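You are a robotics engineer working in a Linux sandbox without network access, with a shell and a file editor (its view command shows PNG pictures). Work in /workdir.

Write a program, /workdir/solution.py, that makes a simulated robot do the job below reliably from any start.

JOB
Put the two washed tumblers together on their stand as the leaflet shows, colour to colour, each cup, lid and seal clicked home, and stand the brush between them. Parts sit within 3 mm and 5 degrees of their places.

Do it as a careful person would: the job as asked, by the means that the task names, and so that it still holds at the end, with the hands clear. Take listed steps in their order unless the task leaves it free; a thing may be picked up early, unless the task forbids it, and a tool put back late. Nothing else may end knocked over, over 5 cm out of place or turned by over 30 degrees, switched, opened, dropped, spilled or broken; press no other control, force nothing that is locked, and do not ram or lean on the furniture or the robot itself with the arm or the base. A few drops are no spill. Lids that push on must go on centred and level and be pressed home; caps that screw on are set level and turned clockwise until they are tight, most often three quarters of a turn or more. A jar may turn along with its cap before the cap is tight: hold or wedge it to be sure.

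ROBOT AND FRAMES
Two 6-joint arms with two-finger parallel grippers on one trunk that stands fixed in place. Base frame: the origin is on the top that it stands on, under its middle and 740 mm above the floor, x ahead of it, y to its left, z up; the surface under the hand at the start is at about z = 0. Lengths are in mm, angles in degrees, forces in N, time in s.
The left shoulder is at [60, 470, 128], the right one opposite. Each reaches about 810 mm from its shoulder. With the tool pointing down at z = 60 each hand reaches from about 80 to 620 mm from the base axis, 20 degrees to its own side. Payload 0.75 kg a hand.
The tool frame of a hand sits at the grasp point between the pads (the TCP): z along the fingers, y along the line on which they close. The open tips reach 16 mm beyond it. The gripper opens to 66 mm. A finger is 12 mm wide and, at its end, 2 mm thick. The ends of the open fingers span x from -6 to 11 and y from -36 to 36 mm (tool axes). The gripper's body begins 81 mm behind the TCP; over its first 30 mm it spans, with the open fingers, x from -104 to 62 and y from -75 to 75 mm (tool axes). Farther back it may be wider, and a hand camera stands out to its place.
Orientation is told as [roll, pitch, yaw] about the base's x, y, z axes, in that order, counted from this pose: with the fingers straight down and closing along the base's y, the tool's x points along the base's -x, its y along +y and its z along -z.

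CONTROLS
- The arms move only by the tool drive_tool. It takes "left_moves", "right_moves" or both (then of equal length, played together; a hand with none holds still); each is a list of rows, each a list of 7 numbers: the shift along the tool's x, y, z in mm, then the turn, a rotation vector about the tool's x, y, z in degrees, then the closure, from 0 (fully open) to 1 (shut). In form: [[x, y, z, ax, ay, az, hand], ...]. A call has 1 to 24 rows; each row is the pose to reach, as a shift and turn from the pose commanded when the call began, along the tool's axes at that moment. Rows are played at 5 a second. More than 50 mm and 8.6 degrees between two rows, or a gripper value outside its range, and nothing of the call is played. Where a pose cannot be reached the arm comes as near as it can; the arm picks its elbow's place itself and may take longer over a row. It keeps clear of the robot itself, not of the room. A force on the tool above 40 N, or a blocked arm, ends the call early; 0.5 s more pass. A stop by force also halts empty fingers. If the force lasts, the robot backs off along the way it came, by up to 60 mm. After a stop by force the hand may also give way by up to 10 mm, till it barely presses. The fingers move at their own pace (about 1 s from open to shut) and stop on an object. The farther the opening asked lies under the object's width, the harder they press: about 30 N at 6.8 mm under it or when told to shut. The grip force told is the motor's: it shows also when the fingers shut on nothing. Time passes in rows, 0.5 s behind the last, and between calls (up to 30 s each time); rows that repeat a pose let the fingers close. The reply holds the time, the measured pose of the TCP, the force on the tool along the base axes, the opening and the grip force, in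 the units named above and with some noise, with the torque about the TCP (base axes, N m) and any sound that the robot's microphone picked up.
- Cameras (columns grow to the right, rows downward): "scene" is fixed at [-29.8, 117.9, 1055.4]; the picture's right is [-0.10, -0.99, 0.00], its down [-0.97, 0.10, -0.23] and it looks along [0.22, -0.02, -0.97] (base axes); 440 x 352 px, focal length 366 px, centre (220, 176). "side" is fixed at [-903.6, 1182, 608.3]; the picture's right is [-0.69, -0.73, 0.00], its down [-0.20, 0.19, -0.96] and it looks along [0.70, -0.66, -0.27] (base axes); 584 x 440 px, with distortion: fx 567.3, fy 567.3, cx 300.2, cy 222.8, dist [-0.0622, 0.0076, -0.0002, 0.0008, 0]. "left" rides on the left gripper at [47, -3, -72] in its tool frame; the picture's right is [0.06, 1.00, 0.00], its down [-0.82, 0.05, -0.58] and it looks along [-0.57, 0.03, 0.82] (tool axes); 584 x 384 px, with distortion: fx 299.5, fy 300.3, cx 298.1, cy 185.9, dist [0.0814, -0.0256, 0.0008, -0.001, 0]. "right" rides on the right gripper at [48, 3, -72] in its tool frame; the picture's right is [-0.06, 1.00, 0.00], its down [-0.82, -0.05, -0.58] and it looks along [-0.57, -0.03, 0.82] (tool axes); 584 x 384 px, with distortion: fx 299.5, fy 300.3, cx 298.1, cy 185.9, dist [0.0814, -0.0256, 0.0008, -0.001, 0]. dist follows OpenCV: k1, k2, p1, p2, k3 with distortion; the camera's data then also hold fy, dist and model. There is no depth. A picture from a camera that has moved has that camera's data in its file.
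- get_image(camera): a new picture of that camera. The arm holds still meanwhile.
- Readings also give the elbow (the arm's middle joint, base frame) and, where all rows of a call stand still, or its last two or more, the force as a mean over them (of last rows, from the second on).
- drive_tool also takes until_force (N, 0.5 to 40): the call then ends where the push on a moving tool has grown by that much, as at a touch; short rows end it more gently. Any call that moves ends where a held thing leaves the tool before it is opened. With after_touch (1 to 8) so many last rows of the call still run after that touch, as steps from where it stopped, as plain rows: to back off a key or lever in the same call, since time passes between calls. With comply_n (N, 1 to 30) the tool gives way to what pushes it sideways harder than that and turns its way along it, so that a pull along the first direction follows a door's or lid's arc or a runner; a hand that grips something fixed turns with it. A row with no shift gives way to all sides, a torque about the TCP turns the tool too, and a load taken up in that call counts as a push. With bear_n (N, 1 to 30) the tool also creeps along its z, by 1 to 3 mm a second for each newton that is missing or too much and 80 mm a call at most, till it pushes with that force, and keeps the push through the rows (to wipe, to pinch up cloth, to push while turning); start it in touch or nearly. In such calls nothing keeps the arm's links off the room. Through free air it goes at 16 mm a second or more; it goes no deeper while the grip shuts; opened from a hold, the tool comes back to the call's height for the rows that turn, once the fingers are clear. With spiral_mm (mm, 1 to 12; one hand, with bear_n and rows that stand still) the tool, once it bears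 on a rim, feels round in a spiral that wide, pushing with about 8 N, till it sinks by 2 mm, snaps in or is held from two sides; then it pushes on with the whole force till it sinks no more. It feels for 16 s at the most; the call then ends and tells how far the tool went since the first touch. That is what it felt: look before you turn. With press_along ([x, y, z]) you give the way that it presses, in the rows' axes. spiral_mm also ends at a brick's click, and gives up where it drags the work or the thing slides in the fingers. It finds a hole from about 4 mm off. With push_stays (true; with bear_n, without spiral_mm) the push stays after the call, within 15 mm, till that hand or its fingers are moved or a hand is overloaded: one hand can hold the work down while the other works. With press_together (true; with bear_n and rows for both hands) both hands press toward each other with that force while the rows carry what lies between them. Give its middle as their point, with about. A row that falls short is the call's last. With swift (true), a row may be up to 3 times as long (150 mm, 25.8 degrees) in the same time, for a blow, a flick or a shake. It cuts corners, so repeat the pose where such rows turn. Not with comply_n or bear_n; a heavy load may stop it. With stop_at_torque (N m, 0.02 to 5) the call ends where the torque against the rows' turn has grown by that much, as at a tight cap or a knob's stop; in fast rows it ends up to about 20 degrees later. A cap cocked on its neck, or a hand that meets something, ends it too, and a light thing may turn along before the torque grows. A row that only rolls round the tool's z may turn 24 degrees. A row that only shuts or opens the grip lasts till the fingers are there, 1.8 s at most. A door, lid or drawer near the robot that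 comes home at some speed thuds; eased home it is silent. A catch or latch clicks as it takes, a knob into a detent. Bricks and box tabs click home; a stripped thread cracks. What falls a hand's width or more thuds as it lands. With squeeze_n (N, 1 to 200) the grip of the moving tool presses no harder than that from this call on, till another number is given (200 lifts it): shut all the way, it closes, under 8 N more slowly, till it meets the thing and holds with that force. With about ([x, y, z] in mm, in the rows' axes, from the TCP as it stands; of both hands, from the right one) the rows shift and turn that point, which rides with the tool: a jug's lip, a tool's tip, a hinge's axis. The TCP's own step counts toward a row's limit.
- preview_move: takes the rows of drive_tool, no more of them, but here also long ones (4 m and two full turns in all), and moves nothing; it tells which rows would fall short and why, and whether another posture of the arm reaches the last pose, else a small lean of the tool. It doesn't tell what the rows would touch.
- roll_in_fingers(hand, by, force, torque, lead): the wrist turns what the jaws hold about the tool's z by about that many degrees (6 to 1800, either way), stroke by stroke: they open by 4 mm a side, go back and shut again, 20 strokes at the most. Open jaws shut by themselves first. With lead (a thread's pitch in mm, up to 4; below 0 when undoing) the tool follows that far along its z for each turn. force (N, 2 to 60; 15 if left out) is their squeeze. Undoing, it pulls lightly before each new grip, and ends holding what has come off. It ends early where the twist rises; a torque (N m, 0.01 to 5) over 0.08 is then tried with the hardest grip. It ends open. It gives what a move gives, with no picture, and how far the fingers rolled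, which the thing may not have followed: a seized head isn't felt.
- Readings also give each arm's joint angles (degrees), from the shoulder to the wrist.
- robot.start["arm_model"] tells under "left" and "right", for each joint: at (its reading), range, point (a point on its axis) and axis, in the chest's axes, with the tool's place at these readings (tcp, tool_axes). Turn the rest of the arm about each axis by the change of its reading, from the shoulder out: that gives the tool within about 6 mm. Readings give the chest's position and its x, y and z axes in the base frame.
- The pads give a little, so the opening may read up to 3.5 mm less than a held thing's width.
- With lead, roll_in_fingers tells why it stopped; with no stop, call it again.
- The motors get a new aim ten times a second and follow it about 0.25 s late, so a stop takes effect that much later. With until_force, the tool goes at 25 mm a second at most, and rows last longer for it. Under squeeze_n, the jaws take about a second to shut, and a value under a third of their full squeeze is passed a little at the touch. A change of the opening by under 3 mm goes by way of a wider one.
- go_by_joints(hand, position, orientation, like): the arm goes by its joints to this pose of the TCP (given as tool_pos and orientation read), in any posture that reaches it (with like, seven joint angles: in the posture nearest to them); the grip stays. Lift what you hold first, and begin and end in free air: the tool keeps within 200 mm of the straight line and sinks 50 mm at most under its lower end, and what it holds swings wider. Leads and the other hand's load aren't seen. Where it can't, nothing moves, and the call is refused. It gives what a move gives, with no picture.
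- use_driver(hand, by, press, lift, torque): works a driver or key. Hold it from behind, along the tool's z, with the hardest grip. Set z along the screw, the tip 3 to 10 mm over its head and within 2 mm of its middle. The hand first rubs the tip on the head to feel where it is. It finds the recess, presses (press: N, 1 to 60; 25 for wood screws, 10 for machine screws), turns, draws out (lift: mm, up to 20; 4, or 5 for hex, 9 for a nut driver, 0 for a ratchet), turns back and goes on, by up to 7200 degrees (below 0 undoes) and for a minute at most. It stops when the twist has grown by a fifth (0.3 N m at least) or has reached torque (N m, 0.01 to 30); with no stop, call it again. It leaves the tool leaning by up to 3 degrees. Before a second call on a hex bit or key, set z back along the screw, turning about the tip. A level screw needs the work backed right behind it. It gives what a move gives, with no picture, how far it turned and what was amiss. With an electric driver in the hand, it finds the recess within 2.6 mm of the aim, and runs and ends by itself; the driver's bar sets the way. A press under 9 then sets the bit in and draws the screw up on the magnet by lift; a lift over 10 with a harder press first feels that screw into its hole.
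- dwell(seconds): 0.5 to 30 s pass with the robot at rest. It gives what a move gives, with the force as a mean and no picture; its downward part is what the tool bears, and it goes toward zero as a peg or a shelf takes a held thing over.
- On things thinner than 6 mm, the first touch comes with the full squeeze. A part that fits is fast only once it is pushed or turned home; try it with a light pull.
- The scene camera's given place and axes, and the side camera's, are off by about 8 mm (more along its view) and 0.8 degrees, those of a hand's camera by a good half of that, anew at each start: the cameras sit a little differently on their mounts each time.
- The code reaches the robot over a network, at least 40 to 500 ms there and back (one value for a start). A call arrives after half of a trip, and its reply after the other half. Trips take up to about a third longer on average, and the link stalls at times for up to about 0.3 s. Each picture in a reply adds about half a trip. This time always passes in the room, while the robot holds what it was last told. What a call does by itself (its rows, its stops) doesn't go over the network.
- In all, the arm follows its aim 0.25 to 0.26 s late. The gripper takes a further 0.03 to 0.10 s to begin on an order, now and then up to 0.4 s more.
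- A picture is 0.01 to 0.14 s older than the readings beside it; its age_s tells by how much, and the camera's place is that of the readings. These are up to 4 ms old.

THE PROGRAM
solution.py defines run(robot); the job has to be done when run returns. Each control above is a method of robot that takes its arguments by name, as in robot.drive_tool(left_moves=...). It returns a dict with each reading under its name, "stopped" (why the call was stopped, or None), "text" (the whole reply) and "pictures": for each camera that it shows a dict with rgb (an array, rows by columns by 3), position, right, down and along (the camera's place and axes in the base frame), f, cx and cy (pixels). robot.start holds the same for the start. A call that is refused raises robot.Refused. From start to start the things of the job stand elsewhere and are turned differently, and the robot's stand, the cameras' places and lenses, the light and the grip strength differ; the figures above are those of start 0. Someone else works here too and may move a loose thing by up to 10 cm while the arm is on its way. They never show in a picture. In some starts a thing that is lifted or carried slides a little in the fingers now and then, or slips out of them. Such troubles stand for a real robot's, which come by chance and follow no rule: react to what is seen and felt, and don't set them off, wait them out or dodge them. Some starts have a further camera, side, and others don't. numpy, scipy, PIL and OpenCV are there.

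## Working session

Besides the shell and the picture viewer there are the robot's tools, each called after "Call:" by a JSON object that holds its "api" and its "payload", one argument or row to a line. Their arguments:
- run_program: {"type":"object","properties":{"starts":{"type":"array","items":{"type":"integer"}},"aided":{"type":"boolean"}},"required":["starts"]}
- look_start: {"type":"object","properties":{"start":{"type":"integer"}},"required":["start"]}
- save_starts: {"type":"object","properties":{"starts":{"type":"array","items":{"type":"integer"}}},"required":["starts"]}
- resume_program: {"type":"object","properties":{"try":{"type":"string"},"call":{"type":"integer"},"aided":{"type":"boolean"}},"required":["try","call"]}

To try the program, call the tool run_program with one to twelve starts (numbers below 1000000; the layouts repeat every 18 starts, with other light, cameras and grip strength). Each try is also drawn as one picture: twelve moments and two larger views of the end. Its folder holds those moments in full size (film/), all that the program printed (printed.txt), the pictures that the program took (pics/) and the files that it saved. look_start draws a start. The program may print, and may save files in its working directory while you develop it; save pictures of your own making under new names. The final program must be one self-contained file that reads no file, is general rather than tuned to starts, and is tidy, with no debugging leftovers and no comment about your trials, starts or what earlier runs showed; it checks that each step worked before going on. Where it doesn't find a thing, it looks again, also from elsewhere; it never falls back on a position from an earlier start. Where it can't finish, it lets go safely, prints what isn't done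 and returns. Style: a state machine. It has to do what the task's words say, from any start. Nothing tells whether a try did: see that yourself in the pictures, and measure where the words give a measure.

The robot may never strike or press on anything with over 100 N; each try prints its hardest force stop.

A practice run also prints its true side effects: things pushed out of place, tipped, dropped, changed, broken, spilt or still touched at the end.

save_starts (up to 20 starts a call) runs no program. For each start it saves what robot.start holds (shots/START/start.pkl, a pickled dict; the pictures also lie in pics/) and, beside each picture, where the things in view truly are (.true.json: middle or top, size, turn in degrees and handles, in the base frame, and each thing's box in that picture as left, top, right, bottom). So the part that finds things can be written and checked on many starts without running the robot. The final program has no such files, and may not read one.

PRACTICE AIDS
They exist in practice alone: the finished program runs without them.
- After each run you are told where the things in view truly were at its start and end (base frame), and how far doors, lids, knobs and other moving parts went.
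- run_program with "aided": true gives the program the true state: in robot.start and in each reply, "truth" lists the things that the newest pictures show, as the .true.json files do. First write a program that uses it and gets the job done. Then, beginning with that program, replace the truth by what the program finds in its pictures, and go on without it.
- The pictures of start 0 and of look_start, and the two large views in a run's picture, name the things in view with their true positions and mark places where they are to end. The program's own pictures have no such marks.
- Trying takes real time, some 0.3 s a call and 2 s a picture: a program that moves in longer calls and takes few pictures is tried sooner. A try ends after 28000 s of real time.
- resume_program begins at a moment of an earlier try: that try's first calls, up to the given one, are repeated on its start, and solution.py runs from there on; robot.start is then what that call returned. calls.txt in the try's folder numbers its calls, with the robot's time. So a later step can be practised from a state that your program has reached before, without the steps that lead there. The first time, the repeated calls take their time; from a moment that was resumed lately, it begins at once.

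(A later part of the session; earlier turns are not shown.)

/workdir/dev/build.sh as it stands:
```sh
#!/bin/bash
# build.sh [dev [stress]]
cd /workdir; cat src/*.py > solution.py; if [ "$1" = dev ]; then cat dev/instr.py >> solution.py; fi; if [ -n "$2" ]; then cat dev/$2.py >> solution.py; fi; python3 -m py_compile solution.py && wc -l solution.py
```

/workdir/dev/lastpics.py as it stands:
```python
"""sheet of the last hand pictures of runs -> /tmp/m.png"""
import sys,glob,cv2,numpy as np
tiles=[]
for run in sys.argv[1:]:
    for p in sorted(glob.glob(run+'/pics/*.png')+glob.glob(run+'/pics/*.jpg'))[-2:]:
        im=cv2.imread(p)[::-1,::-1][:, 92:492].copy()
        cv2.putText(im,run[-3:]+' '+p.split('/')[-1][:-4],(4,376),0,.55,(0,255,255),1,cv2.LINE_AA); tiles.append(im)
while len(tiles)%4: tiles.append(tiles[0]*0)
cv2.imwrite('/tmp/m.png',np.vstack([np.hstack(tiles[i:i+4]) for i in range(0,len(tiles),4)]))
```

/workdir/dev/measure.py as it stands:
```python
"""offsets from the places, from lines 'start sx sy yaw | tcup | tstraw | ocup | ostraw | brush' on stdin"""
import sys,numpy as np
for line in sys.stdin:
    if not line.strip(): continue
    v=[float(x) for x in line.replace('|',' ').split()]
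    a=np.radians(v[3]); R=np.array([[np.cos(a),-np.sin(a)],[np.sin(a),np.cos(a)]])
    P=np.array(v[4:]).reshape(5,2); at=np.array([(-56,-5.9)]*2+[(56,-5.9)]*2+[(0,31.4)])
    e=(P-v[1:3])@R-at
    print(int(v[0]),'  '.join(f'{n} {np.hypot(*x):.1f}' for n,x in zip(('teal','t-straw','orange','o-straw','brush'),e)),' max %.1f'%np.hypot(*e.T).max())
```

View /workdir/runs/036_start207/film.png

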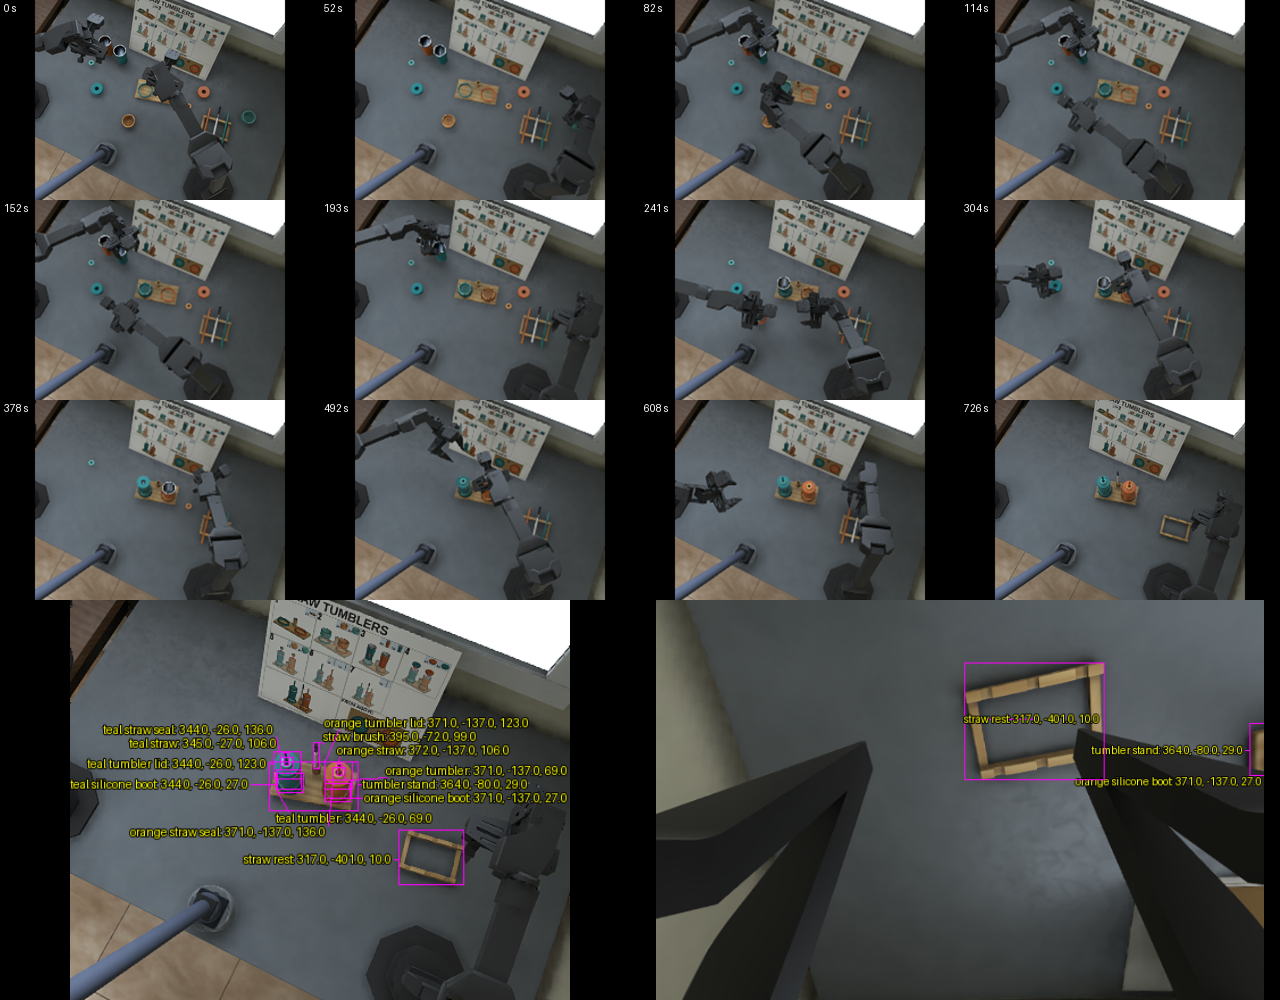

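View /tmp/m.png

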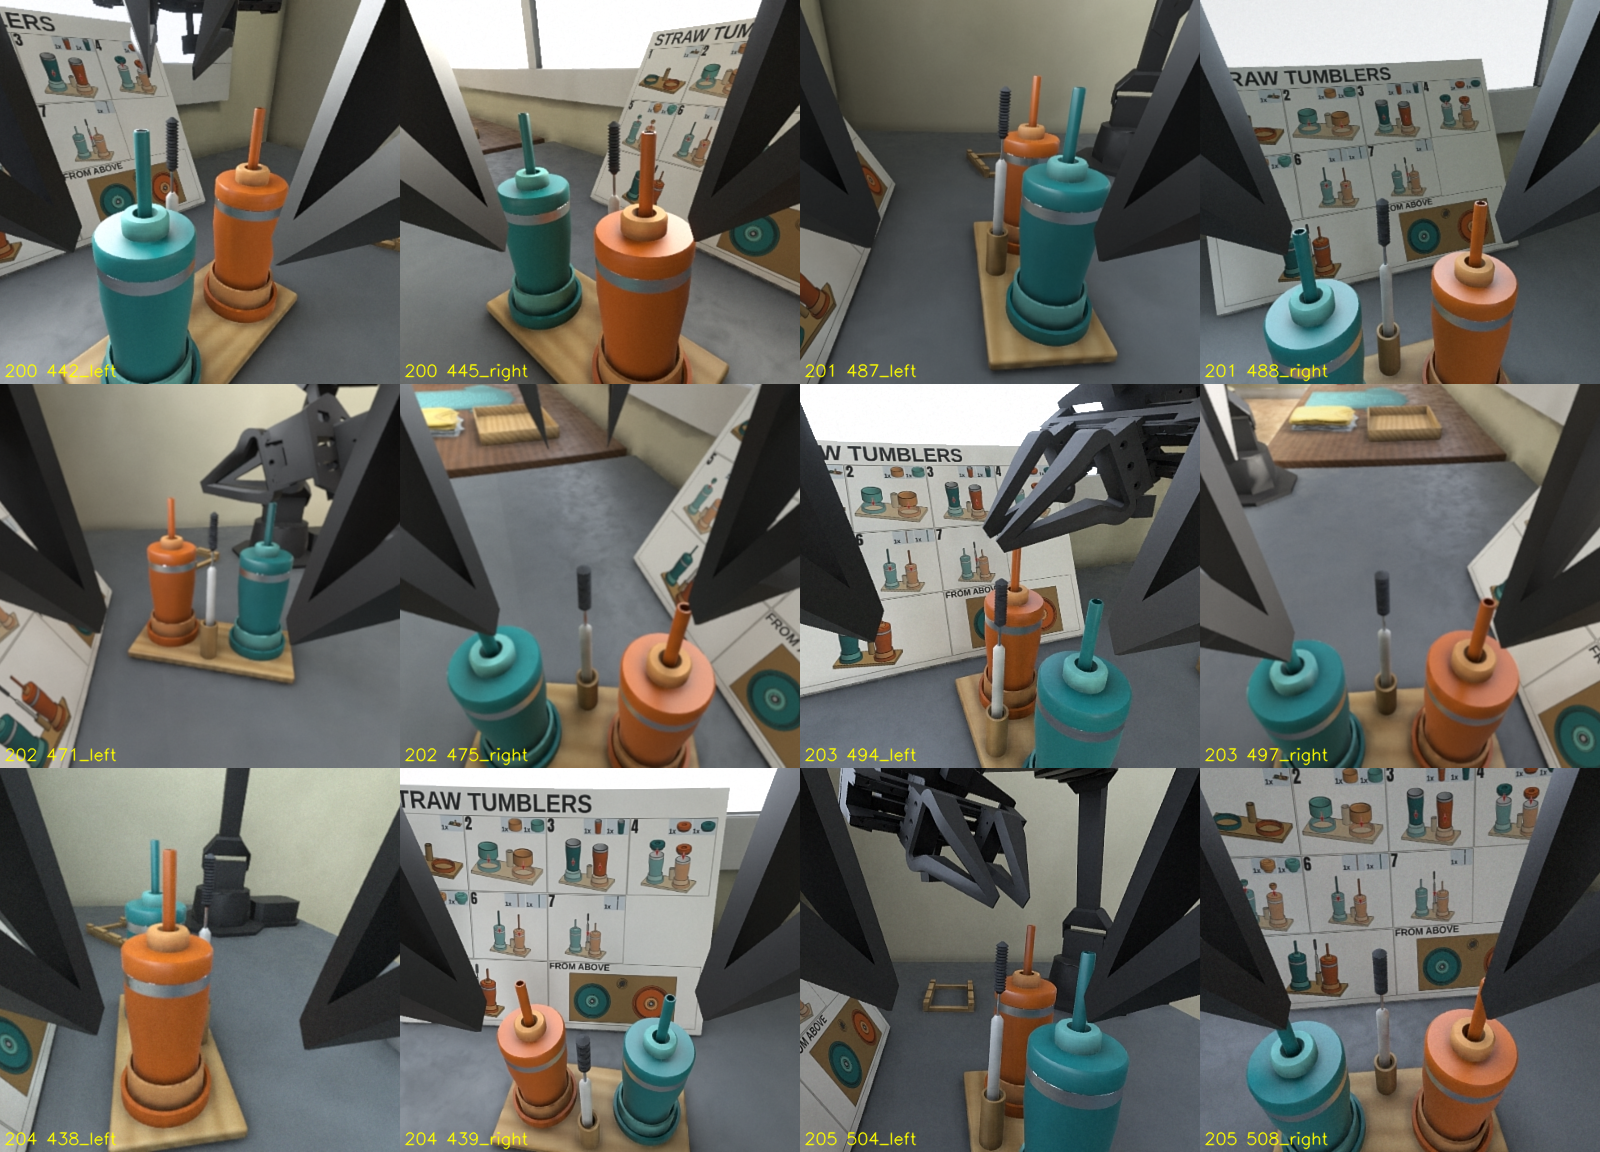

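```bash
cd /workdir && python3 dev/lastpics.py runs/036_start20[6-9] runs/036_start21?
```

```text
(no output)
```

View /tmp/m.png

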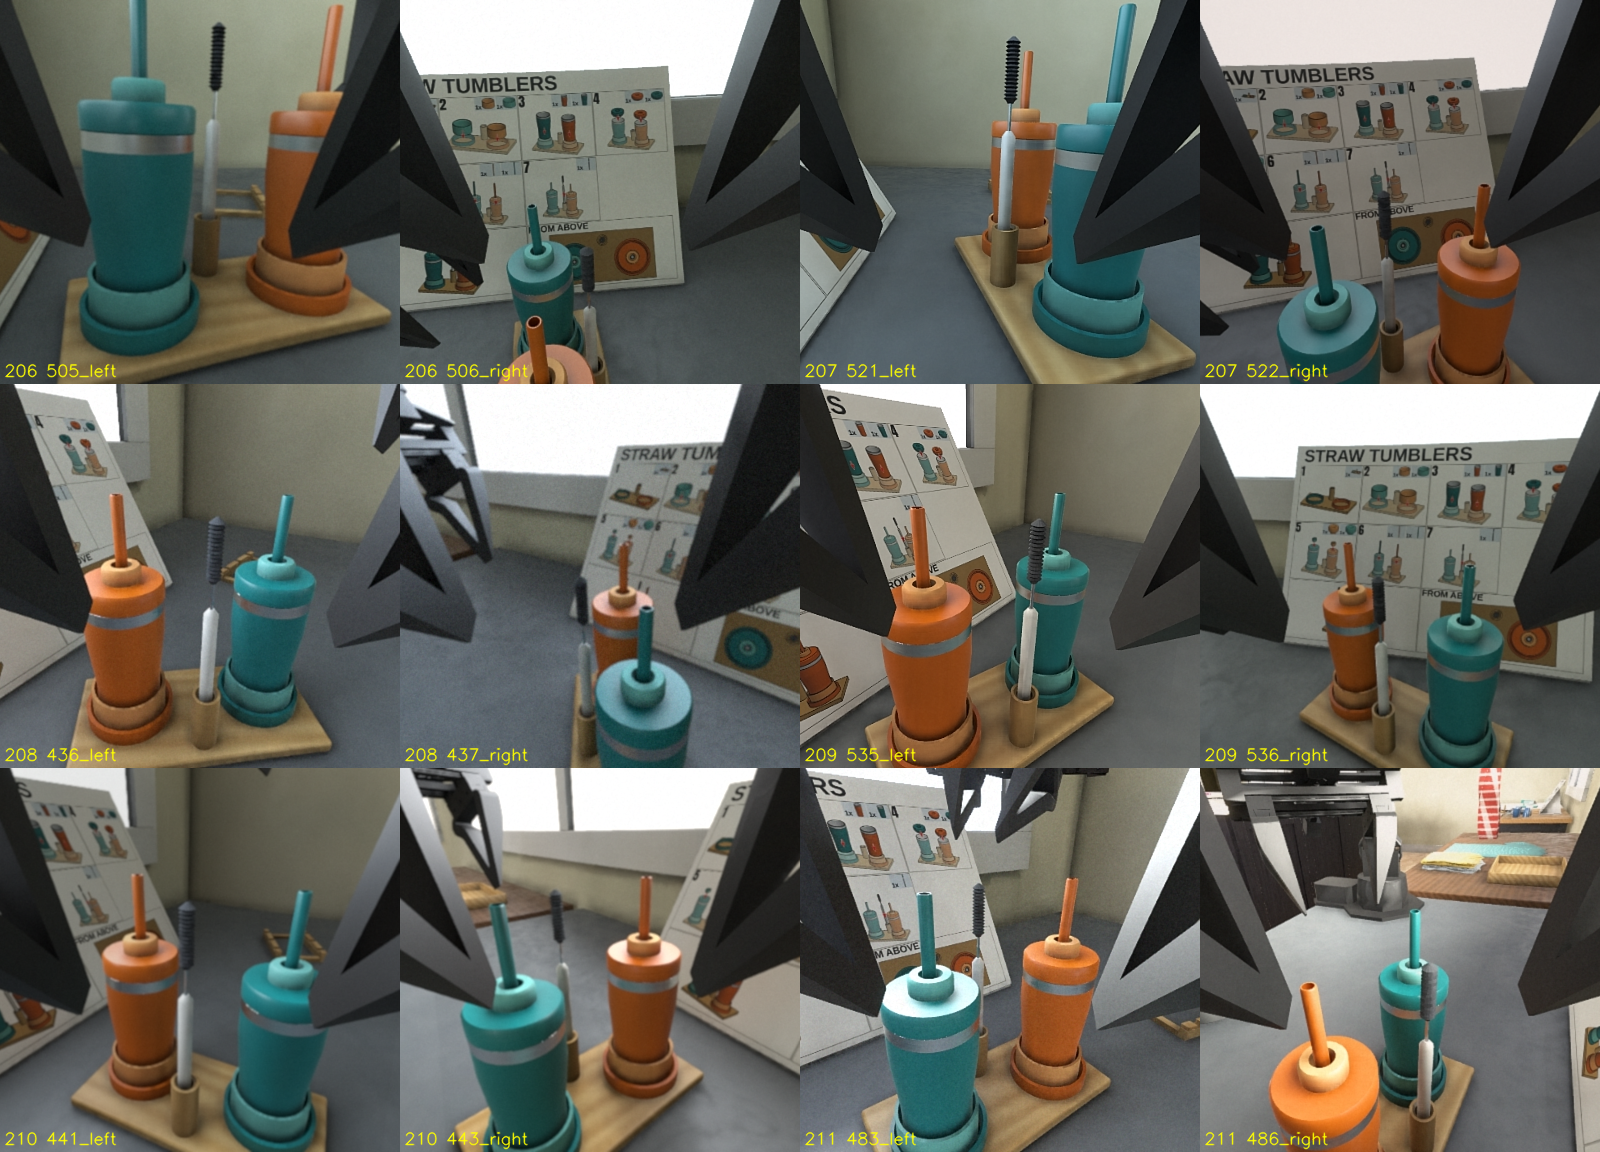

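```bash
cd /workdir && cmp solution.py /tmp/solution_v12_clean.py
```

```text
(no output)
```

Call:
{"api": "run_program", "payload": {
  "starts": [212,213,214,215,216,217,218,219,220,221,222,223]
}}

```text
start 212: the program ran to its end; ended at 604 s after 408 calls; force stops 0; side effects: none; picture: runs/037_start212/film.png
truly, at the start (base frame, mm): tumbler stand middle [405.0, -29.0, 29.0], turned 119.0 degrees; teal silicone boot middle [187.0, -168.0, 15.0], turned -50.0 degrees; teal straw middle [265.0, -481.0, 18.0], turned -85.0 degrees; orange silicone boot middle [207.0, 191.0, 15.0], turned 91.0 degrees; orange straw middle [257.0, -393.0, 18.0], turned -85.0 degrees; straw brush middle [280.0, -435.0, 19.0], turned -85.0 degrees; teal tumbler middle [416.0, 143.0, 53.0], turned -95.0 degrees; teal tumbler lid middle [315.0, 157.0, 11.0], turned 165.0 degrees; teal straw seal middle [300.0, 251.0, 10.0], turned -88.0 degrees; orange tumbler middle [464.0, 266.0, 53.0], turned -112.0 degrees; orange tumbler lid middle [354.0, -189.0, 11.0], turned -93.0 degrees; orange straw seal middle [285.0, -204.0, 10.0], turned -64.0 degrees; leaflet middle [625.0, -86.0, 133.0], turned -88.0 degrees; straw rest middle [261.0, -437.0, 10.0], turned -85.0 degrees
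truly, at the end (base frame, mm): tumbler stand middle [405.0, -29.0, 29.0], turned 119.0 degrees; teal silicone boot middle [438.0, -76.0, 27.0], turned 1.0 degrees; teal straw middle [439.0, -75.0, 106.0], turned -31.0 degrees; orange silicone boot middle [383.0, 23.0, 27.0], turned 98.0 degrees; orange straw middle [383.0, 23.0, 106.0], turned -45.0 degrees; straw brush middle [379.0, -44.0, 99.0], turned -93.0 degrees; teal tumbler middle [438.0, -76.0, 69.0], turned -108.0 degrees; teal tumbler lid middle [438.0, -76.0, 123.0], turned 150.0 degrees; teal straw seal middle [438.0, -76.0, 136.0], turned 175.0 degrees; orange tumbler middle [383.0, 23.0, 69.0], turned -148.0 degrees; orange tumbler lid middle [383.0, 23.0, 123.0], turned -75.0 degrees; orange straw seal middle [383.0, 23.0, 136.0], turned -56.0 degrees; straw rest middle [261.0, -437.0, 10.0], turned -85.0 degrees
All parts are in their places.

start 213: the program ran to its end; ended at 662 s after 445 calls; force stops 0; side effects: none; picture: runs/037_start213/film.png
truly, at the start (base frame, mm): tumbler stand middle [341.0, -138.0, 29.0], turned 60.0 degrees; teal silicone boot middle [169.0, -291.0, 15.0], turned 122.0 degrees; teal straw middle [455.0, -513.0, 18.0], turned -58.0 degrees; orange silicone boot middle [248.0, 23.0, 15.0], turned -173.0 degrees; orange straw middle [408.0, -438.0, 18.0], turned -58.0 degrees; straw brush middle [447.0, -465.0, 19.0], turned -58.0 degrees; teal tumbler middle [408.0, 98.0, 53.0], turned -95.0 degrees; teal tumbler lid middle [254.0, 164.0, 11.0], turned 67.0 degrees; teal straw seal middle [479.0, 291.0, 10.0], turned 37.0 degrees; orange tumbler middle [416.0, 190.0, 53.0], turned -58.0 degrees; orange tumbler lid middle [436.0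, -334.0, 11.0], turned -95.0 degrees; orange straw seal middle [242.0, -333.0, 10.0], turned -63.0 degrees; leaflet middle [611.0, -153.0, 133.0], turned -85.0 degrees; straw rest middle [431.0, -475.0, 10.0], turned -58.0 degrees
truly, at the end (base frame, mm): tumbler stand middle [341.0, -138.0, 29.0], turned 60.0 degrees; teal silicone boot middle [318.0, -189.0, 27.0], turned 113.0 degrees; teal straw middle [318.0, -190.0, 106.0], turned 1.0 degrees; orange silicone boot middle [374.0, -92.0, 27.0], turned 169.0 degrees; orange straw middle [374.0, -91.0, 106.0], turned -89.0 degrees; straw brush middle [315.0, -122.0, 99.0], turned -121.0 degrees; teal tumbler middle [318.0, -189.0, 69.0], turned -108.0 degrees; teal tumbler lid middle [318.0, -189.0, 123.0], turned 38.0 degrees; teal straw seal middle [318.0, -189.0, 136.0], turned -51.0 degrees; orange tumbler middle [374.0, -92.0, 69.0], turned -72.0 degrees; orange tumbler lid middle [374.0, -92.0, 123.0], turned -80.0 degrees; orange straw seal middle [374.0, -92.0, 136.0], turned -89.0 degrees; straw rest middle [429.0, -475.0, 10.0], turned -58.0 degrees
grasp (teal cup): the right hand does not come to rest at its goal
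lift (orange lid): stopped in row 4 (right hand): the held thing left the tool; the commanded pose is now the measured one
All parts are in their places.

start 214: the program ran to its end; ended at 673 s after 443 calls; force stops 0; side effects: none; picture: runs/037_start214/film.png
truly, at the start (base frame, mm): tumbler stand middle [277.0, -12.0, 29.0], turned 141.0 degrees; teal silicone boot middle [458.0, 40.0, 15.0], turned 38.0 degrees; teal straw middle [224.0, -357.0, 18.0], turned -114.0 degrees; orange silicone boot middle [234.0, 154.0, 15.0], turned 160.0 degrees; orange straw middle [260.0, -277.0, 18.0], turned -114.0 degrees; straw brush middle [260.0, -324.0, 19.0], turned -114.0 degrees; teal tumbler middle [332.0, 192.0, 53.0], turned -33.0 degrees; teal tumbler lid middle [306.0, 357.0, 11.0], turned -97.0 degrees; teal straw seal middle [355.0, 441.0, 10.0], turned -112.0 degrees; orange tumbler middle [406.0, 289.0, 53.0], turned -93.0 degrees; orange tumbler lid middle [454.0, -145.0, 11.0], turned 31.0 degrees; orange straw seal middle [265.0, -159.0, 10.0], turned -94.0 degrees; straw rest middle [242.0, -317.0, 10.0], turned -114.0 degrees; leaflet middle [622.0, 111.0, 133.0], turned -88.0 degrees
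truly, at the end (base frame, mm): tumbler stand middle [277.0, -12.0, 29.0], turned 141.0 degrees; teal silicone boot middle [323.0, -43.0, 27.0], turned 52.0 degrees; teal straw middle [323.0, -42.0, 106.0], turned -89.0 degrees; orange silicone boot middle [237.0, 27.0, 27.0], turned -160.0 degrees; orange straw middle [237.0, 28.0, 106.0], turned -30.0 degrees; straw brush middle [256.0, -36.0, 99.0], turned -79.0 degrees; teal tumbler middle [323.0, -43.0, 69.0], turned -52.0 degrees; teal tumbler lid middle [323.0, -43.0, 123.0], turned -137.0 degrees; teal straw seal middle [323.0, -43.0, 136.0], turned -171.0 degrees; orange tumbler middle [237.0, 27.0, 69.0], turned -139.0 degrees; orange tumbler lid middle [237.0, 27.0, 123.0], turned 40.0 degrees; orange straw seal middle [237.0, 27.0, 136.0], turned -44.0 degrees; straw rest middle [242.0, -317.0, 10.0], turned -114.0 degrees
All parts are in their places.

start 215: the program ran to its end; ended at 671 s after 414 calls; force stops 0; side effects: none; picture: runs/037_start215/film.png
truly, at the start (base frame, mm): tumbler stand middle [361.0, -7.0, 29.0], turned -2.0 degrees; teal silicone boot middle [287.0, -159.0, 15.0], turned 150.0 degrees; teal straw middle [315.0, -450.0, 18.0], turned -88.0 degrees; orange silicone boot middle [85.0, 52.0, 15.0], turned -1.0 degrees; orange straw middle [312.0, -362.0, 18.0], turned -88.0 degrees; straw brush middle [332.0, -405.0, 19.0], turned -88.0 degrees; teal tumbler middle [370.0, 116.0, 53.0], turned -110.0 degrees; teal tumbler lid middle [248.0, 245.0, 11.0], turned 174.0 degrees; teal straw seal middle [484.0, 305.0, 10.0], turned -103.0 degrees; orange tumbler middle [464.0, 230.0, 53.0], turned -101.0 degrees; orange tumbler lid middle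 [416.0, -217.0, 11.0], turned 160.0 degrees; orange straw seal middle [387.0, -302.0, 10.0], turned -84.0 degrees; leaflet middle [598.0, -33.0, 133.0], turned -90.0 degrees; straw rest middle [313.0, -406.0, 10.0], turned -88.0 degrees
truly, at the end (base frame, mm): tumbler stand middle [362.0, -6.0, 29.0], turned -2.0 degrees; teal silicone boot middle [306.0, -10.0, 27.0], turned 163.0 degrees; teal straw middle [305.0, -9.0, 106.0], turned 0.0 degrees; orange silicone boot middle [418.0, -14.0, 27.0], turned -93.0 degrees; orange straw middle [418.0, -14.0, 106.0], turned 14.0 degrees; straw brush middle [363.0, 26.0, 99.0], turned -20.0 degrees; teal tumbler middle [306.0, -10.0, 69.0], turned -123.0 degrees; teal tumbler lid middle [306.0, -10.0, 123.0], turned 167.0 degrees; teal straw seal middle [306.0, -10.0, 136.0], turned -135.0 degrees; orange tumbler middle [418.0, -14.0, 69.0], turned -122.0 degrees; orange tumbler lid middle [418.0, -14.0, 123.0], turned -175.0 degrees; orange straw seal middle [418.0, -14.0, 136.0], turned -92.0 degrees; straw rest middle [313.0, -406.0, 10.0], turned -88.0 degrees
carry (teal boot): stopped in row 8 (right hand): the held thing left the tool; the commanded pose is now the measured one
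All parts are in their places.

start 216: the program ran to its end; ended at 578 s after 405 calls; force stops 0; side effects: none; picture: runs/037_start216/film.png
truly, at the start (base frame, mm): tumbler stand middle [353.0, 73.0, 29.0], turned -50.0 degrees; teal silicone boot middle [298.0, -89.0, 15.0], turned -76.0 degrees; teal straw middle [210.0, -365.0, 18.0], turned -122.0 degrees; orange silicone boot middle [132.0, 203.0, 15.0], turned -135.0 degrees; orange straw middle [257.0, -291.0, 18.0], turned -122.0 degrees; straw brush middle [250.0, -338.0, 19.0], turned -122.0 degrees; teal tumbler middle [428.0, 236.0, 53.0], turned -112.0 degrees; teal tumbler lid middle [247.0, 300.0, 11.0], turned -123.0 degrees; teal straw seal middle [336.0, 431.0, 10.0], turned -68.0 degrees; orange tumbler middle [494.0, 338.0, 53.0], turned 115.0 degrees; orange tumbler lid middle [430.0, -142.0, 11.0], turned -68.0 degrees; orange straw seal middle [354.0, -186.0, 10.0], turned -101.0 degrees; straw rest middle [233.0, -328.0, 10.0], turned -122.0 degrees; leaflet middle [583.0, 48.0, 133.0], turned -90.0 degrees
truly, at the end (base frame, mm): tumbler stand middle [353.0, 73.0, 29.0], turned -50.0 degrees; teal silicone boot middle [312.0, 112.0, 27.0], turned -65.0 degrees; teal straw middle [311.0, 112.0, 106.0], turned -14.0 degrees; orange silicone boot middle [384.0, 26.0, 27.0], turned -125.0 degrees; orange straw middle [384.0, 27.0, 106.0], turned 15.0 degrees; straw brush middle [378.0, 93.0, 99.0], turned -58.0 degrees; teal tumbler middle [312.0, 112.0, 69.0], turned -132.0 degrees; teal tumbler lid middle [312.0, 112.0, 123.0], turned -141.0 degrees; teal straw seal middle [312.0, 112.0, 136.0], turned -124.0 degrees; orange tumbler middle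 [384.0, 26.0, 69.0], turned 67.0 degrees; orange tumbler lid middle [384.0, 26.0, 123.0], turned -62.0 degrees; orange straw seal middle [384.0, 26.0, 136.0], turned -109.0 degrees; straw rest middle [233.0, -328.0, 10.0], turned -122.0 degrees
approach (teal cup): it is not where it was
All parts are in their places.

start 217: the program ran to its end; ended at 706 s after 422 calls; force stops 0; side effects: none; picture: runs/037_start217/film.png
truly, at the start (base frame, mm): tumbler stand middle [316.0, 58.0, 29.0], turned -94.0 degrees; teal silicone boot middle [131.0, -65.0, 15.0], turned 16.0 degrees; teal straw middle [270.0, -389.0, 18.0], turned -72.0 degrees; orange silicone boot middle [435.0, -24.0, 15.0], turned -132.0 degrees; orange straw middle [242.0, -306.0, 18.0], turned -72.0 degrees; straw brush middle [274.0, -341.0, 19.0], turned -72.0 degrees; teal tumbler middle [437.0, 196.0, 53.0], turned -122.0 degrees; teal tumbler lid middle [176.0, 207.0, 11.0], turned -137.0 degrees; teal straw seal middle [358.0, 337.0, 10.0], turned 15.0 degrees; orange tumbler middle [459.0, 292.0, 53.0], turned -91.0 degrees; orange tumbler lid middle [408.0, -189.0, 11.0], turned 67.0 degrees; orange straw seal middle [346.0, -102.0, 10.0], turned -141.0 degrees; leaflet middle [613.0, 54.0, 133.0], turned -91.0 degrees; straw rest middle [256.0, -348.0, 10.0], turned -72.0 degrees
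truly, at the end (base frame, mm): tumbler stand middle [316.0, 58.0, 29.0], turned -94.0 degrees; teal silicone boot middle [314.0, 115.0, 27.0], turned 44.0 degrees; teal straw middle [315.0, 115.0, 106.0], turned -31.0 degrees; orange silicone boot middle [305.0, 3.0, 27.0], turned -129.0 degrees; orange straw middle [306.0, 3.0, 106.0], turned 32.0 degrees; straw brush middle [348.0, 57.0, 99.0], turned 11.0 degrees; teal tumbler middle [314.0, 115.0, 69.0], turned -122.0 degrees; teal tumbler lid middle [314.0, 115.0, 123.0], turned -114.0 degrees; teal straw seal middle [314.0, 115.0, 136.0], turned -13.0 degrees; orange tumbler middle [305.0, 3.0, 69.0], turned -122.0 degrees; orange tumbler lid middle [305.0, 3.0, 123.0], turned 83.0 degrees; orange straw seal middle [305.0, 3.0, 136.0], turned -147.0 degrees; straw rest middle [256.0, -347.0, 10.0], turned -72.0 degrees
All parts are in their places.

start 218: the program ran to its end; ended at 614 s after 404 calls; force stops 0; side effects: none; picture: runs/037_start218/film.png
truly, at the start (base frame, mm): tumbler stand middle [341.0, -94.0, 29.0], turned -83.0 degrees; teal silicone boot middle [176.0, -191.0, 15.0], turned 94.0 degrees; teal straw middle [350.0, -470.0, 18.0], turned -69.0 degrees; orange silicone boot middle [473.0, -89.0, 15.0], turned 58.0 degrees; orange straw middle [318.0, -388.0, 18.0], turned -69.0 degrees; straw brush middle [351.0, -421.0, 19.0], turned -69.0 degrees; teal tumbler middle [464.0, 44.0, 53.0], turned -105.0 degrees; teal tumbler lid middle [162.0, 142.0, 11.0], turned 127.0 degrees; teal straw seal middle [483.0, 251.0, 10.0], turned -101.0 degrees; orange tumbler middle [334.0, 124.0, 53.0], turned -77.0 degrees; orange tumbler lid middle [400.0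, -266.0, 11.0], turned -86.0 degrees; orange straw seal middle [282.0, -256.0, 10.0], turned -47.0 degrees; leaflet middle [624.0, -70.0, 133.0], turned -90.0 degrees; straw rest middle [334.0, -429.0, 10.0], turned -69.0 degrees
truly, at the end (base frame, mm): tumbler stand middle [341.0, -94.0, 29.0], turned -83.0 degrees; teal silicone boot middle [329.0, -39.0, 27.0], turned 105.0 degrees; teal straw middle [328.0, -39.0, 106.0], turned -90.0 degrees; orange silicone boot middle [342.0, -150.0, 27.0], turned 66.0 degrees; orange straw middle [343.0, -150.0, 106.0], turned -74.0 degrees; straw brush middle [373.0, -89.0, 99.0], turned 27.0 degrees; teal tumbler middle [329.0, -39.0, 69.0], turned -126.0 degrees; teal tumbler lid middle [329.0, -39.0, 123.0], turned 112.0 degrees; teal straw seal middle [329.0, -39.0, 136.0], turned -134.0 degrees; orange tumbler middle [342.0, -150.0, 69.0], turned -104.0 degrees; orange tumbler lid middle [342.0, -150.0, 123.0], turned -69.0 degrees; orange straw seal middle [342.0, -150.0, 136.0], turned -17.0 degrees; straw rest middle [334.0, -429.0, 10.0], turned -69.0 degrees
aim (orange seal): it has swung in the fingers
aim (orange seal): it has swung in the fingers
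aim (orange seal): it has swung in the fingers
aim (orange seal): it has swung in the fingers
All parts are in their places.

start 219: the program ran to its end; ended at 611 s after 439 calls; force stops 0; side effects: none; picture: runs/037_start219/film.png
truly, at the start (base frame, mm): tumbler stand middle [366.0, -106.0, 29.0], turned -91.0 degrees; teal silicone boot middle [474.0, -108.0, 15.0], turned -2.0 degrees; teal straw middle [360.0, -507.0, 18.0], turned -78.0 degrees; orange silicone boot middle [270.0, 22.0, 15.0], turned -95.0 degrees; orange straw middle [341.0, -421.0, 18.0], turned -78.0 degrees; straw brush middle [369.0, -459.0, 19.0], turned -78.0 degrees; teal tumbler middle [453.0, 48.0, 53.0], turned -78.0 degrees; teal tumbler lid middle [229.0, 192.0, 11.0], turned -86.0 degrees; teal straw seal middle [355.0, 295.0, 10.0], turned -100.0 degrees; orange tumbler middle [479.0, 160.0, 53.0], turned 64.0 degrees; orange tumbler lid middle [443.0, -304.0, 11.0], turned -102.0 degrees; orange straw seal middle [285.0, -305.0, 10.0], turned -99.0 degrees; leaflet middle [627.0, -140.0, 133.0], turned -89.0 degrees; straw rest middle [350.0, -464.0, 10.0], turned -78.0 degrees
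truly, at the end (base frame, mm): tumbler stand middle [366.0, -106.0, 29.0], turned -91.0 degrees; teal silicone boot middle [361.0, -49.0, 27.0], turned 47.0 degrees; teal straw middle [362.0, -48.0, 106.0], turned -89.0 degrees; orange silicone boot middle [360.0, -161.0, 27.0], turned -115.0 degrees; orange straw middle [360.0, -160.0, 106.0], turned -89.0 degrees; straw brush middle [398.0, -106.0, 99.0], turned 14.0 degrees; teal tumbler middle [361.0, -49.0, 69.0], turned -97.0 degrees; teal tumbler lid middle [361.0, -49.0, 123.0], turned -93.0 degrees; teal straw seal middle [361.0, -49.0, 136.0], turned -133.0 degrees; orange tumbler middle [360.0, -161.0, 69.0], turned -10.0 degrees; orange tumbler lid middle [360.0, -161.0, 123.0], turned -103.0 degrees; orange straw seal middle [360.0, -161.0, 136.0], turned -90.0 degrees; straw rest middle [350.0, -463.0, 10.0], turned -78.0 degrees
All parts are in their places.

start 220: the program ran to its end; ended at 674 s after 443 calls; force stops 0; side effects: none; picture: runs/037_start220/film.png
truly, at the start (base frame, mm): tumbler stand middle [312.0, -128.0, 29.0], turned -24.0 degrees; teal silicone boot middle [125.0, -285.0, 15.0], turned 172.0 degrees; teal straw middle [315.0, -511.0, 18.0], turned -52.0 degrees; orange silicone boot middle [120.0, -192.0, 15.0], turned -33.0 degrees; orange straw middle [261.0, -441.0, 18.0], turned -52.0 degrees; straw brush middle [303.0, -464.0, 19.0], turned -52.0 degrees; teal tumbler middle [335.0, 38.0, 53.0], turned -85.0 degrees; teal tumbler lid middle [215.0, 151.0, 11.0], turned 11.0 degrees; teal straw seal middle [231.0, 287.0, 10.0], turned -108.0 degrees; orange tumbler middle [376.0, 184.0, 53.0], turned -70.0 degrees; orange tumbler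 lid middle [385.0, -328.0, 11.0], turned -94.0 degrees; orange straw seal middle [262.0, -335.0, 10.0], turned -97.0 degrees; leaflet middle [558.0, -109.0, 133.0], turned -93.0 degrees; straw rest middle [288.0, -476.0, 10.0], turned -52.0 degrees
truly, at the end (base frame, mm): tumbler stand middle [312.0, -128.0, 29.0], turned -24.0 degrees; teal silicone boot middle [259.0, -112.0, 27.0], turned 141.0 degrees; teal straw middle [259.0, -111.0, 106.0], turned -74.0 degrees; orange silicone boot middle [360.0, -157.0, 27.0], turned -21.0 degrees; orange straw middle [360.0, -157.0, 106.0], turned 15.0 degrees; straw brush middle [325.0, -99.0, 99.0], turned -153.0 degrees; teal tumbler middle [259.0, -112.0, 69.0], turned -79.0 degrees; teal tumbler lid middle [259.0, -112.0, 123.0], turned -6.0 degrees; teal straw seal middle [259.0, -112.0, 136.0], turned 124.0 degrees; orange tumbler middle [360.0, -157.0, 69.0], turned -142.0 degrees; orange tumbler lid middle [360.0, -157.0, 123.0], turned -12.0 degrees; orange straw seal middle [360.0, -157.0, 136.0], turned -77.0 degrees; straw rest middle [288.0, -477.0, 10.0], turned -53.0 degrees
All parts are in their places.

start 221: the program ran to its end; ended at 623 s after 413 calls; force stops 0; side effects: none; picture: runs/037_start221/film.png
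truly, at the start (base frame, mm): tumbler stand middle [352.0, -117.0, 29.0], turned 0.0 degrees; teal silicone boot middle [166.0, 22.0, 15.0], turned 12.0 degrees; teal straw middle [294.0, -453.0, 18.0], turned -120.0 degrees; orange silicone boot middle [200.0, 247.0, 15.0], turned -120.0 degrees; orange straw middle [338.0, -377.0, 18.0], turned -120.0 degrees; straw brush middle [333.0, -424.0, 19.0], turned -120.0 degrees; teal tumbler middle [309.0, 9.0, 53.0], turned -108.0 degrees; teal tumbler lid middle [393.0, 102.0, 11.0], turned 115.0 degrees; teal straw seal middle [304.0, 140.0, 10.0], turned 73.0 degrees; orange tumbler middle [495.0, 209.0, 53.0], turned -62.0 degrees; orange tumbler lid middle [414.0, -269.0, 11.0], turned -88.0 degrees; orange straw seal middle [270.0, -269.0, 10.0], turned -82.0 degrees; leaflet middle [587.0, -75.0, 133.0], turned -90.0 degrees; straw rest middle [316.0, -415.0, 10.0], turned -120.0 degrees
truly, at the end (base frame, mm): tumbler stand middle [352.0, -116.0, 29.0], turned 0.0 degrees; teal silicone boot middle [296.0, -122.0, 27.0], turned -16.0 degrees; teal straw middle [296.0, -121.0, 106.0], turned -1.0 degrees; orange silicone boot middle [409.0, -122.0, 27.0], turned -112.0 degrees; orange straw middle [409.0, -122.0, 106.0], turned 14.0 degrees; straw brush middle [353.0, -85.0, 99.0], turned -16.0 degrees; teal tumbler middle [296.0, -122.0, 69.0], turned -112.0 degrees; teal tumbler lid middle [296.0, -122.0, 123.0], turned 113.0 degrees; teal straw seal middle [296.0, -122.0, 136.0], turned 63.0 degrees; orange tumbler middle [409.0, -122.0, 69.0], turned -63.0 degrees; orange tumbler lid middle [409.0, -122.0, 123.0], turned -78.0 degrees; orange straw seal middle [409.0, -122.0, 136.0], turned -77.0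 degrees; straw rest middle [316.0, -416.0, 10.0], turned -120.0 degrees
All parts are in their places.

start 222: the program ran to its end; ended at 603 s after 400 calls; force stops 0; side effects: none; picture: runs/037_start222/film.png
truly, at the start (base frame, mm): tumbler stand middle [282.0, -56.0, 29.0], turned 83.0 degrees; teal silicone boot middle [151.0, -254.0, 15.0], turned 86.0 degrees; teal straw middle [312.0, -445.0, 18.0], turned -59.0 degrees; orange silicone boot middle [96.0, 127.0, 15.0], turned 59.0 degrees; orange straw middle [266.0, -370.0, 18.0], turned -59.0 degrees; straw brush middle [305.0, -397.0, 19.0], turned -59.0 degrees; teal tumbler middle [285.0, 183.0, 53.0], turned -122.0 degrees; teal tumbler lid middle [155.0, 256.0, 11.0], turned -86.0 degrees; teal straw seal middle [188.0, 384.0, 10.0], turned 137.0 degrees; orange tumbler middle [315.0, 285.0, 53.0], turned -71.0 degrees; orange tumbler lid middle [319.0, -259.0, 11.0], turned -73.0 degrees; orange straw seal middle [234.0, -237.0, 10.0], turned -96.0 degrees; leaflet middle [487.0, 8.0, 133.0], turned -92.0 degrees
truly, at the end (base frame, mm): tumbler stand middle [282.0, -56.0, 29.0], turned 83.0 degrees; teal silicone boot middle [282.0, -112.0, 27.0], turned 112.0 degrees; teal straw middle [283.0, -112.0, 106.0], turned -90.0 degrees; orange silicone boot middle [295.0, -2.0, 27.0], turned 28.0 degrees; orange straw middle [296.0, -1.0, 106.0], turned -44.0 degrees; straw brush middle [252.0, -52.0, 99.0], turned -88.0 degrees; teal tumbler middle [282.0, -112.0, 69.0], turned -142.0 degrees; teal tumbler lid middle [282.0, -112.0, 123.0], turned 3.0 degrees; teal straw seal middle [282.0, -112.0, 136.0], turned -140.0 degrees; orange tumbler middle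 [295.0, -2.0, 69.0], turned -98.0 degrees; orange tumbler lid middle [295.0, -2.0, 123.0], turned -82.0 degrees; orange straw seal middle [295.0, -2.0, 136.0], turned -70.0 degrees; straw rest middle [289.0, -408.0, 10.0], turned -59.0 degrees
grasp (teal seal): out of reach
grasp (teal seal): out of reach
grasp (teal seal): out of reach
All parts are in their places.

start 223: the program ran to its end; ended at 777 s after 483 calls; force stops 0; side effects: none; picture: runs/037_start223/film.png
truly, at the start (base frame, mm): tumbler stand middle [298.0, -117.0, 29.0], turned -93.0 degrees; teal silicone boot middle [148.0, -237.0, 15.0], turned 152.0 degrees; teal straw middle [332.0, -521.0, 18.0], turned -97.0 degrees; orange silicone boot middle [446.0, 235.0, 15.0], turned 136.0 degrees; orange straw middle [343.0, -433.0, 18.0], turned -97.0 degrees; straw brush middle [356.0, -478.0, 19.0], turned -97.0 degrees; teal tumbler middle [283.0, 70.0, 53.0], turned -86.0 degrees; teal tumbler lid middle [180.0, 50.0, 11.0], turned -116.0 degrees; teal straw seal middle [290.0, 229.0, 10.0], turned 38.0 degrees; orange tumbler middle [485.0, 120.0, 53.0], turned -87.0 degrees; orange tumbler lid middle [373.0, -330.0, 11.0], turned -98.0 degrees; orange straw seal middle [402.0, -246.0, 10.0], turned -81.0 degrees; leaflet middle [540.0, -148.0, 133.0], turned -92.0 degrees; straw rest middle [337.0, -477.0, 10.0], turned -97.0 degrees
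truly, at the end (base frame, mm): tumbler stand middle [298.0, -117.0, 29.0], turned -93.0 degrees; teal silicone boot middle [296.0, -60.0, 27.0], turned 141.0 degrees; teal straw middle [295.0, -59.0, 106.0], turned -90.0 degrees; orange silicone boot middle [289.0, -172.0, 27.0], turned 71.0 degrees; orange straw middle [289.0, -172.0, 106.0], turned 30.0 degrees; straw brush middle [330.0, -117.0, 99.0], turned -42.0 degrees; teal tumbler middle [296.0, -60.0, 69.0], turned -97.0 degrees; teal tumbler lid middle [296.0, -60.0, 123.0], turned -128.0 degrees; teal straw seal middle [296.0, -60.0, 136.0], turned 7.0 degrees; orange tumbler middle [289.0, -172.0, 69.0], turned -63.0 degrees; orange tumbler lid middle [289.0, -172.0, 123.0], turned -84.0 degrees; orange straw seal middle [289.0, -172.0, 136.0], turned -62.0 degrees; straw rest middle [337.0, -478.0, 10.0], turned -97.0 degrees; leaflet middle [540.0, -148.0, 133.0], turned -92.0 degrees
approach (orange cup): it is not where it was
carry (brush): stopped in row 10 (right hand): the held thing left the tool; the commanded pose is now the measured one
All parts are in their places.
```

```bash
cd /workdir && python3 dev/measure.py <<'E'
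212 405 -29 119 | 438 -76 | 439 -75 | 383 23 | 383 23 | 379 -44
213 341 -138 60 | 318 -189 | 318 -190 | 374 -92 | 374 -91 | 315 -122
214 277 -12 141 | 323 -43 | 323 -42 | 237 27 | 237 28 | 256 -36
215 362 -6 -2 | 306 -10 | 305 -9 | 418 -14 | 418 -14 | 363 26
216 353 73 -50 | 312 112 | 311 112 | 384 26 | 384 27 | 378 93
217 316 58 -94 | 314 115 | 315 115 | 305 3 | 306 3 | 348 57
218 341 -94 -83 | 329 -39 | 328 -39 | 342 -150 | 343 -150 | 373 -89
219 366 -106 -91 | 361 -49 | 362 -48 | 360 -161 | 360 -160 | 398 -106
220 312 -128 -24 | 259 -112 | 259 -111 | 360 -157 | 360 -157 | 325 -99
221 352 -116 0 | 296 -122 | 296 -121 | 409 -122 | 409 -122 | 353 -85
222 282 -56 83 | 282 -112 | 283 -112 | 295 -2 | 296 -1 | 252 -52
223 298 -117 -93 | 296 -60 | 295 -59 | 289 -172 | 289 -172 | 330 -117
E
python3 dev/lastpics.py runs/037_start2* && python3 -c "
import cv2; m=cv2.imread('/tmp/m.png'); h=m.shape[0]//2; import numpy as np; cv2.imwrite('/tmp/m.png',cv2.resize(np.hstack([m[:h],m[h:]]),None,fx=.6,fy=.6,interpolation=cv2.INTER_AREA))"
```

```text
212 teal 1.1  t-straw 1.7  orange 0.2  o-straw 0.2  brush 1.5  max 1.7
213 teal 0.5  t-straw 0.6  orange 0.5  o-straw 1.5  brush 1.2  max 1.5
214 teal 1.3  t-straw 1.4  orange 0.8  o-straw 0.3  brush 1.3  max 1.4
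215 teal 0.2  t-straw 1.3  orange 0.3  o-straw 0.3  brush 0.6  max 1.3
216 teal 0.5  t-straw 1.5  orange 0.6  o-straw 0.8  brush 1.0  max 1.5
217 teal 0.7  t-straw 1.2  orange 1.3  o-straw 0.5  brush 1.4  max 1.4
218 teal 0.7  t-straw 0.3  orange 0.3  o-straw 1.1  brush 1.4  max 1.4
219 teal 0.9  t-straw 2.1  orange 1.2  o-straw 2.1  brush 0.8  max 2.1
220 teal 1.5  t-straw 0.7  orange 1.1  o-straw 1.1  brush 0.4  max 1.5
221 teal 0.1  t-straw 0.9  orange 1.0  o-straw 1.0  brush 1.1  max 1.1
222 teal 1.0  t-straw 2.0  orange 0.9  o-straw 1.3  brush 1.2  max 2.0
223 teal 1.2  t-straw 1.8  orange 0.6  o-straw 0.6  brush 1.8  max 1.8
```

View /tmp/m.png

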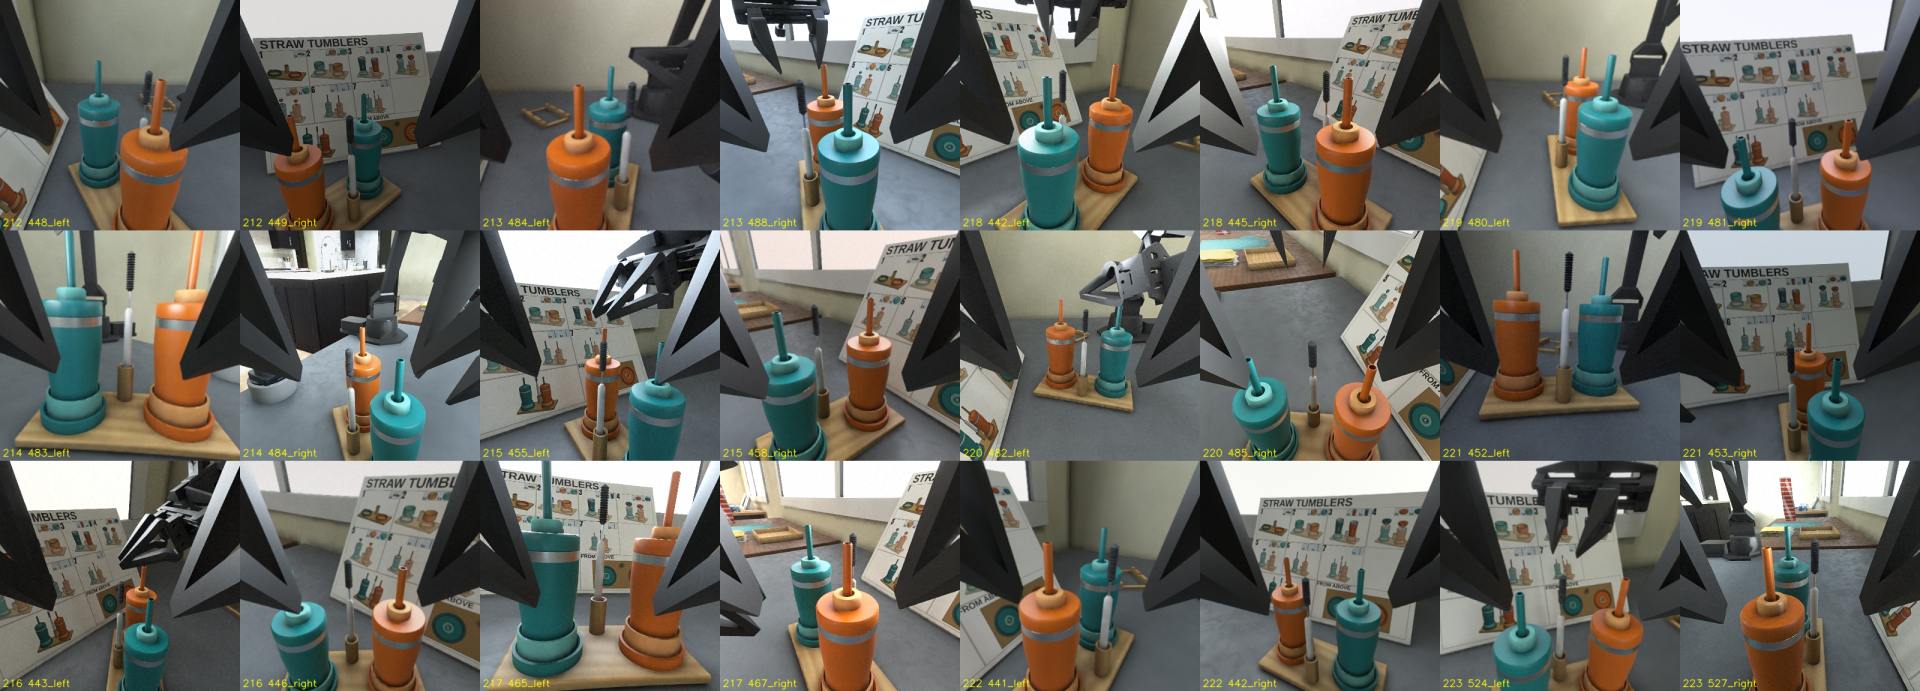

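```bash
cd /workdir && dev/build.sh dev
```

```text
2497 solution.py
```

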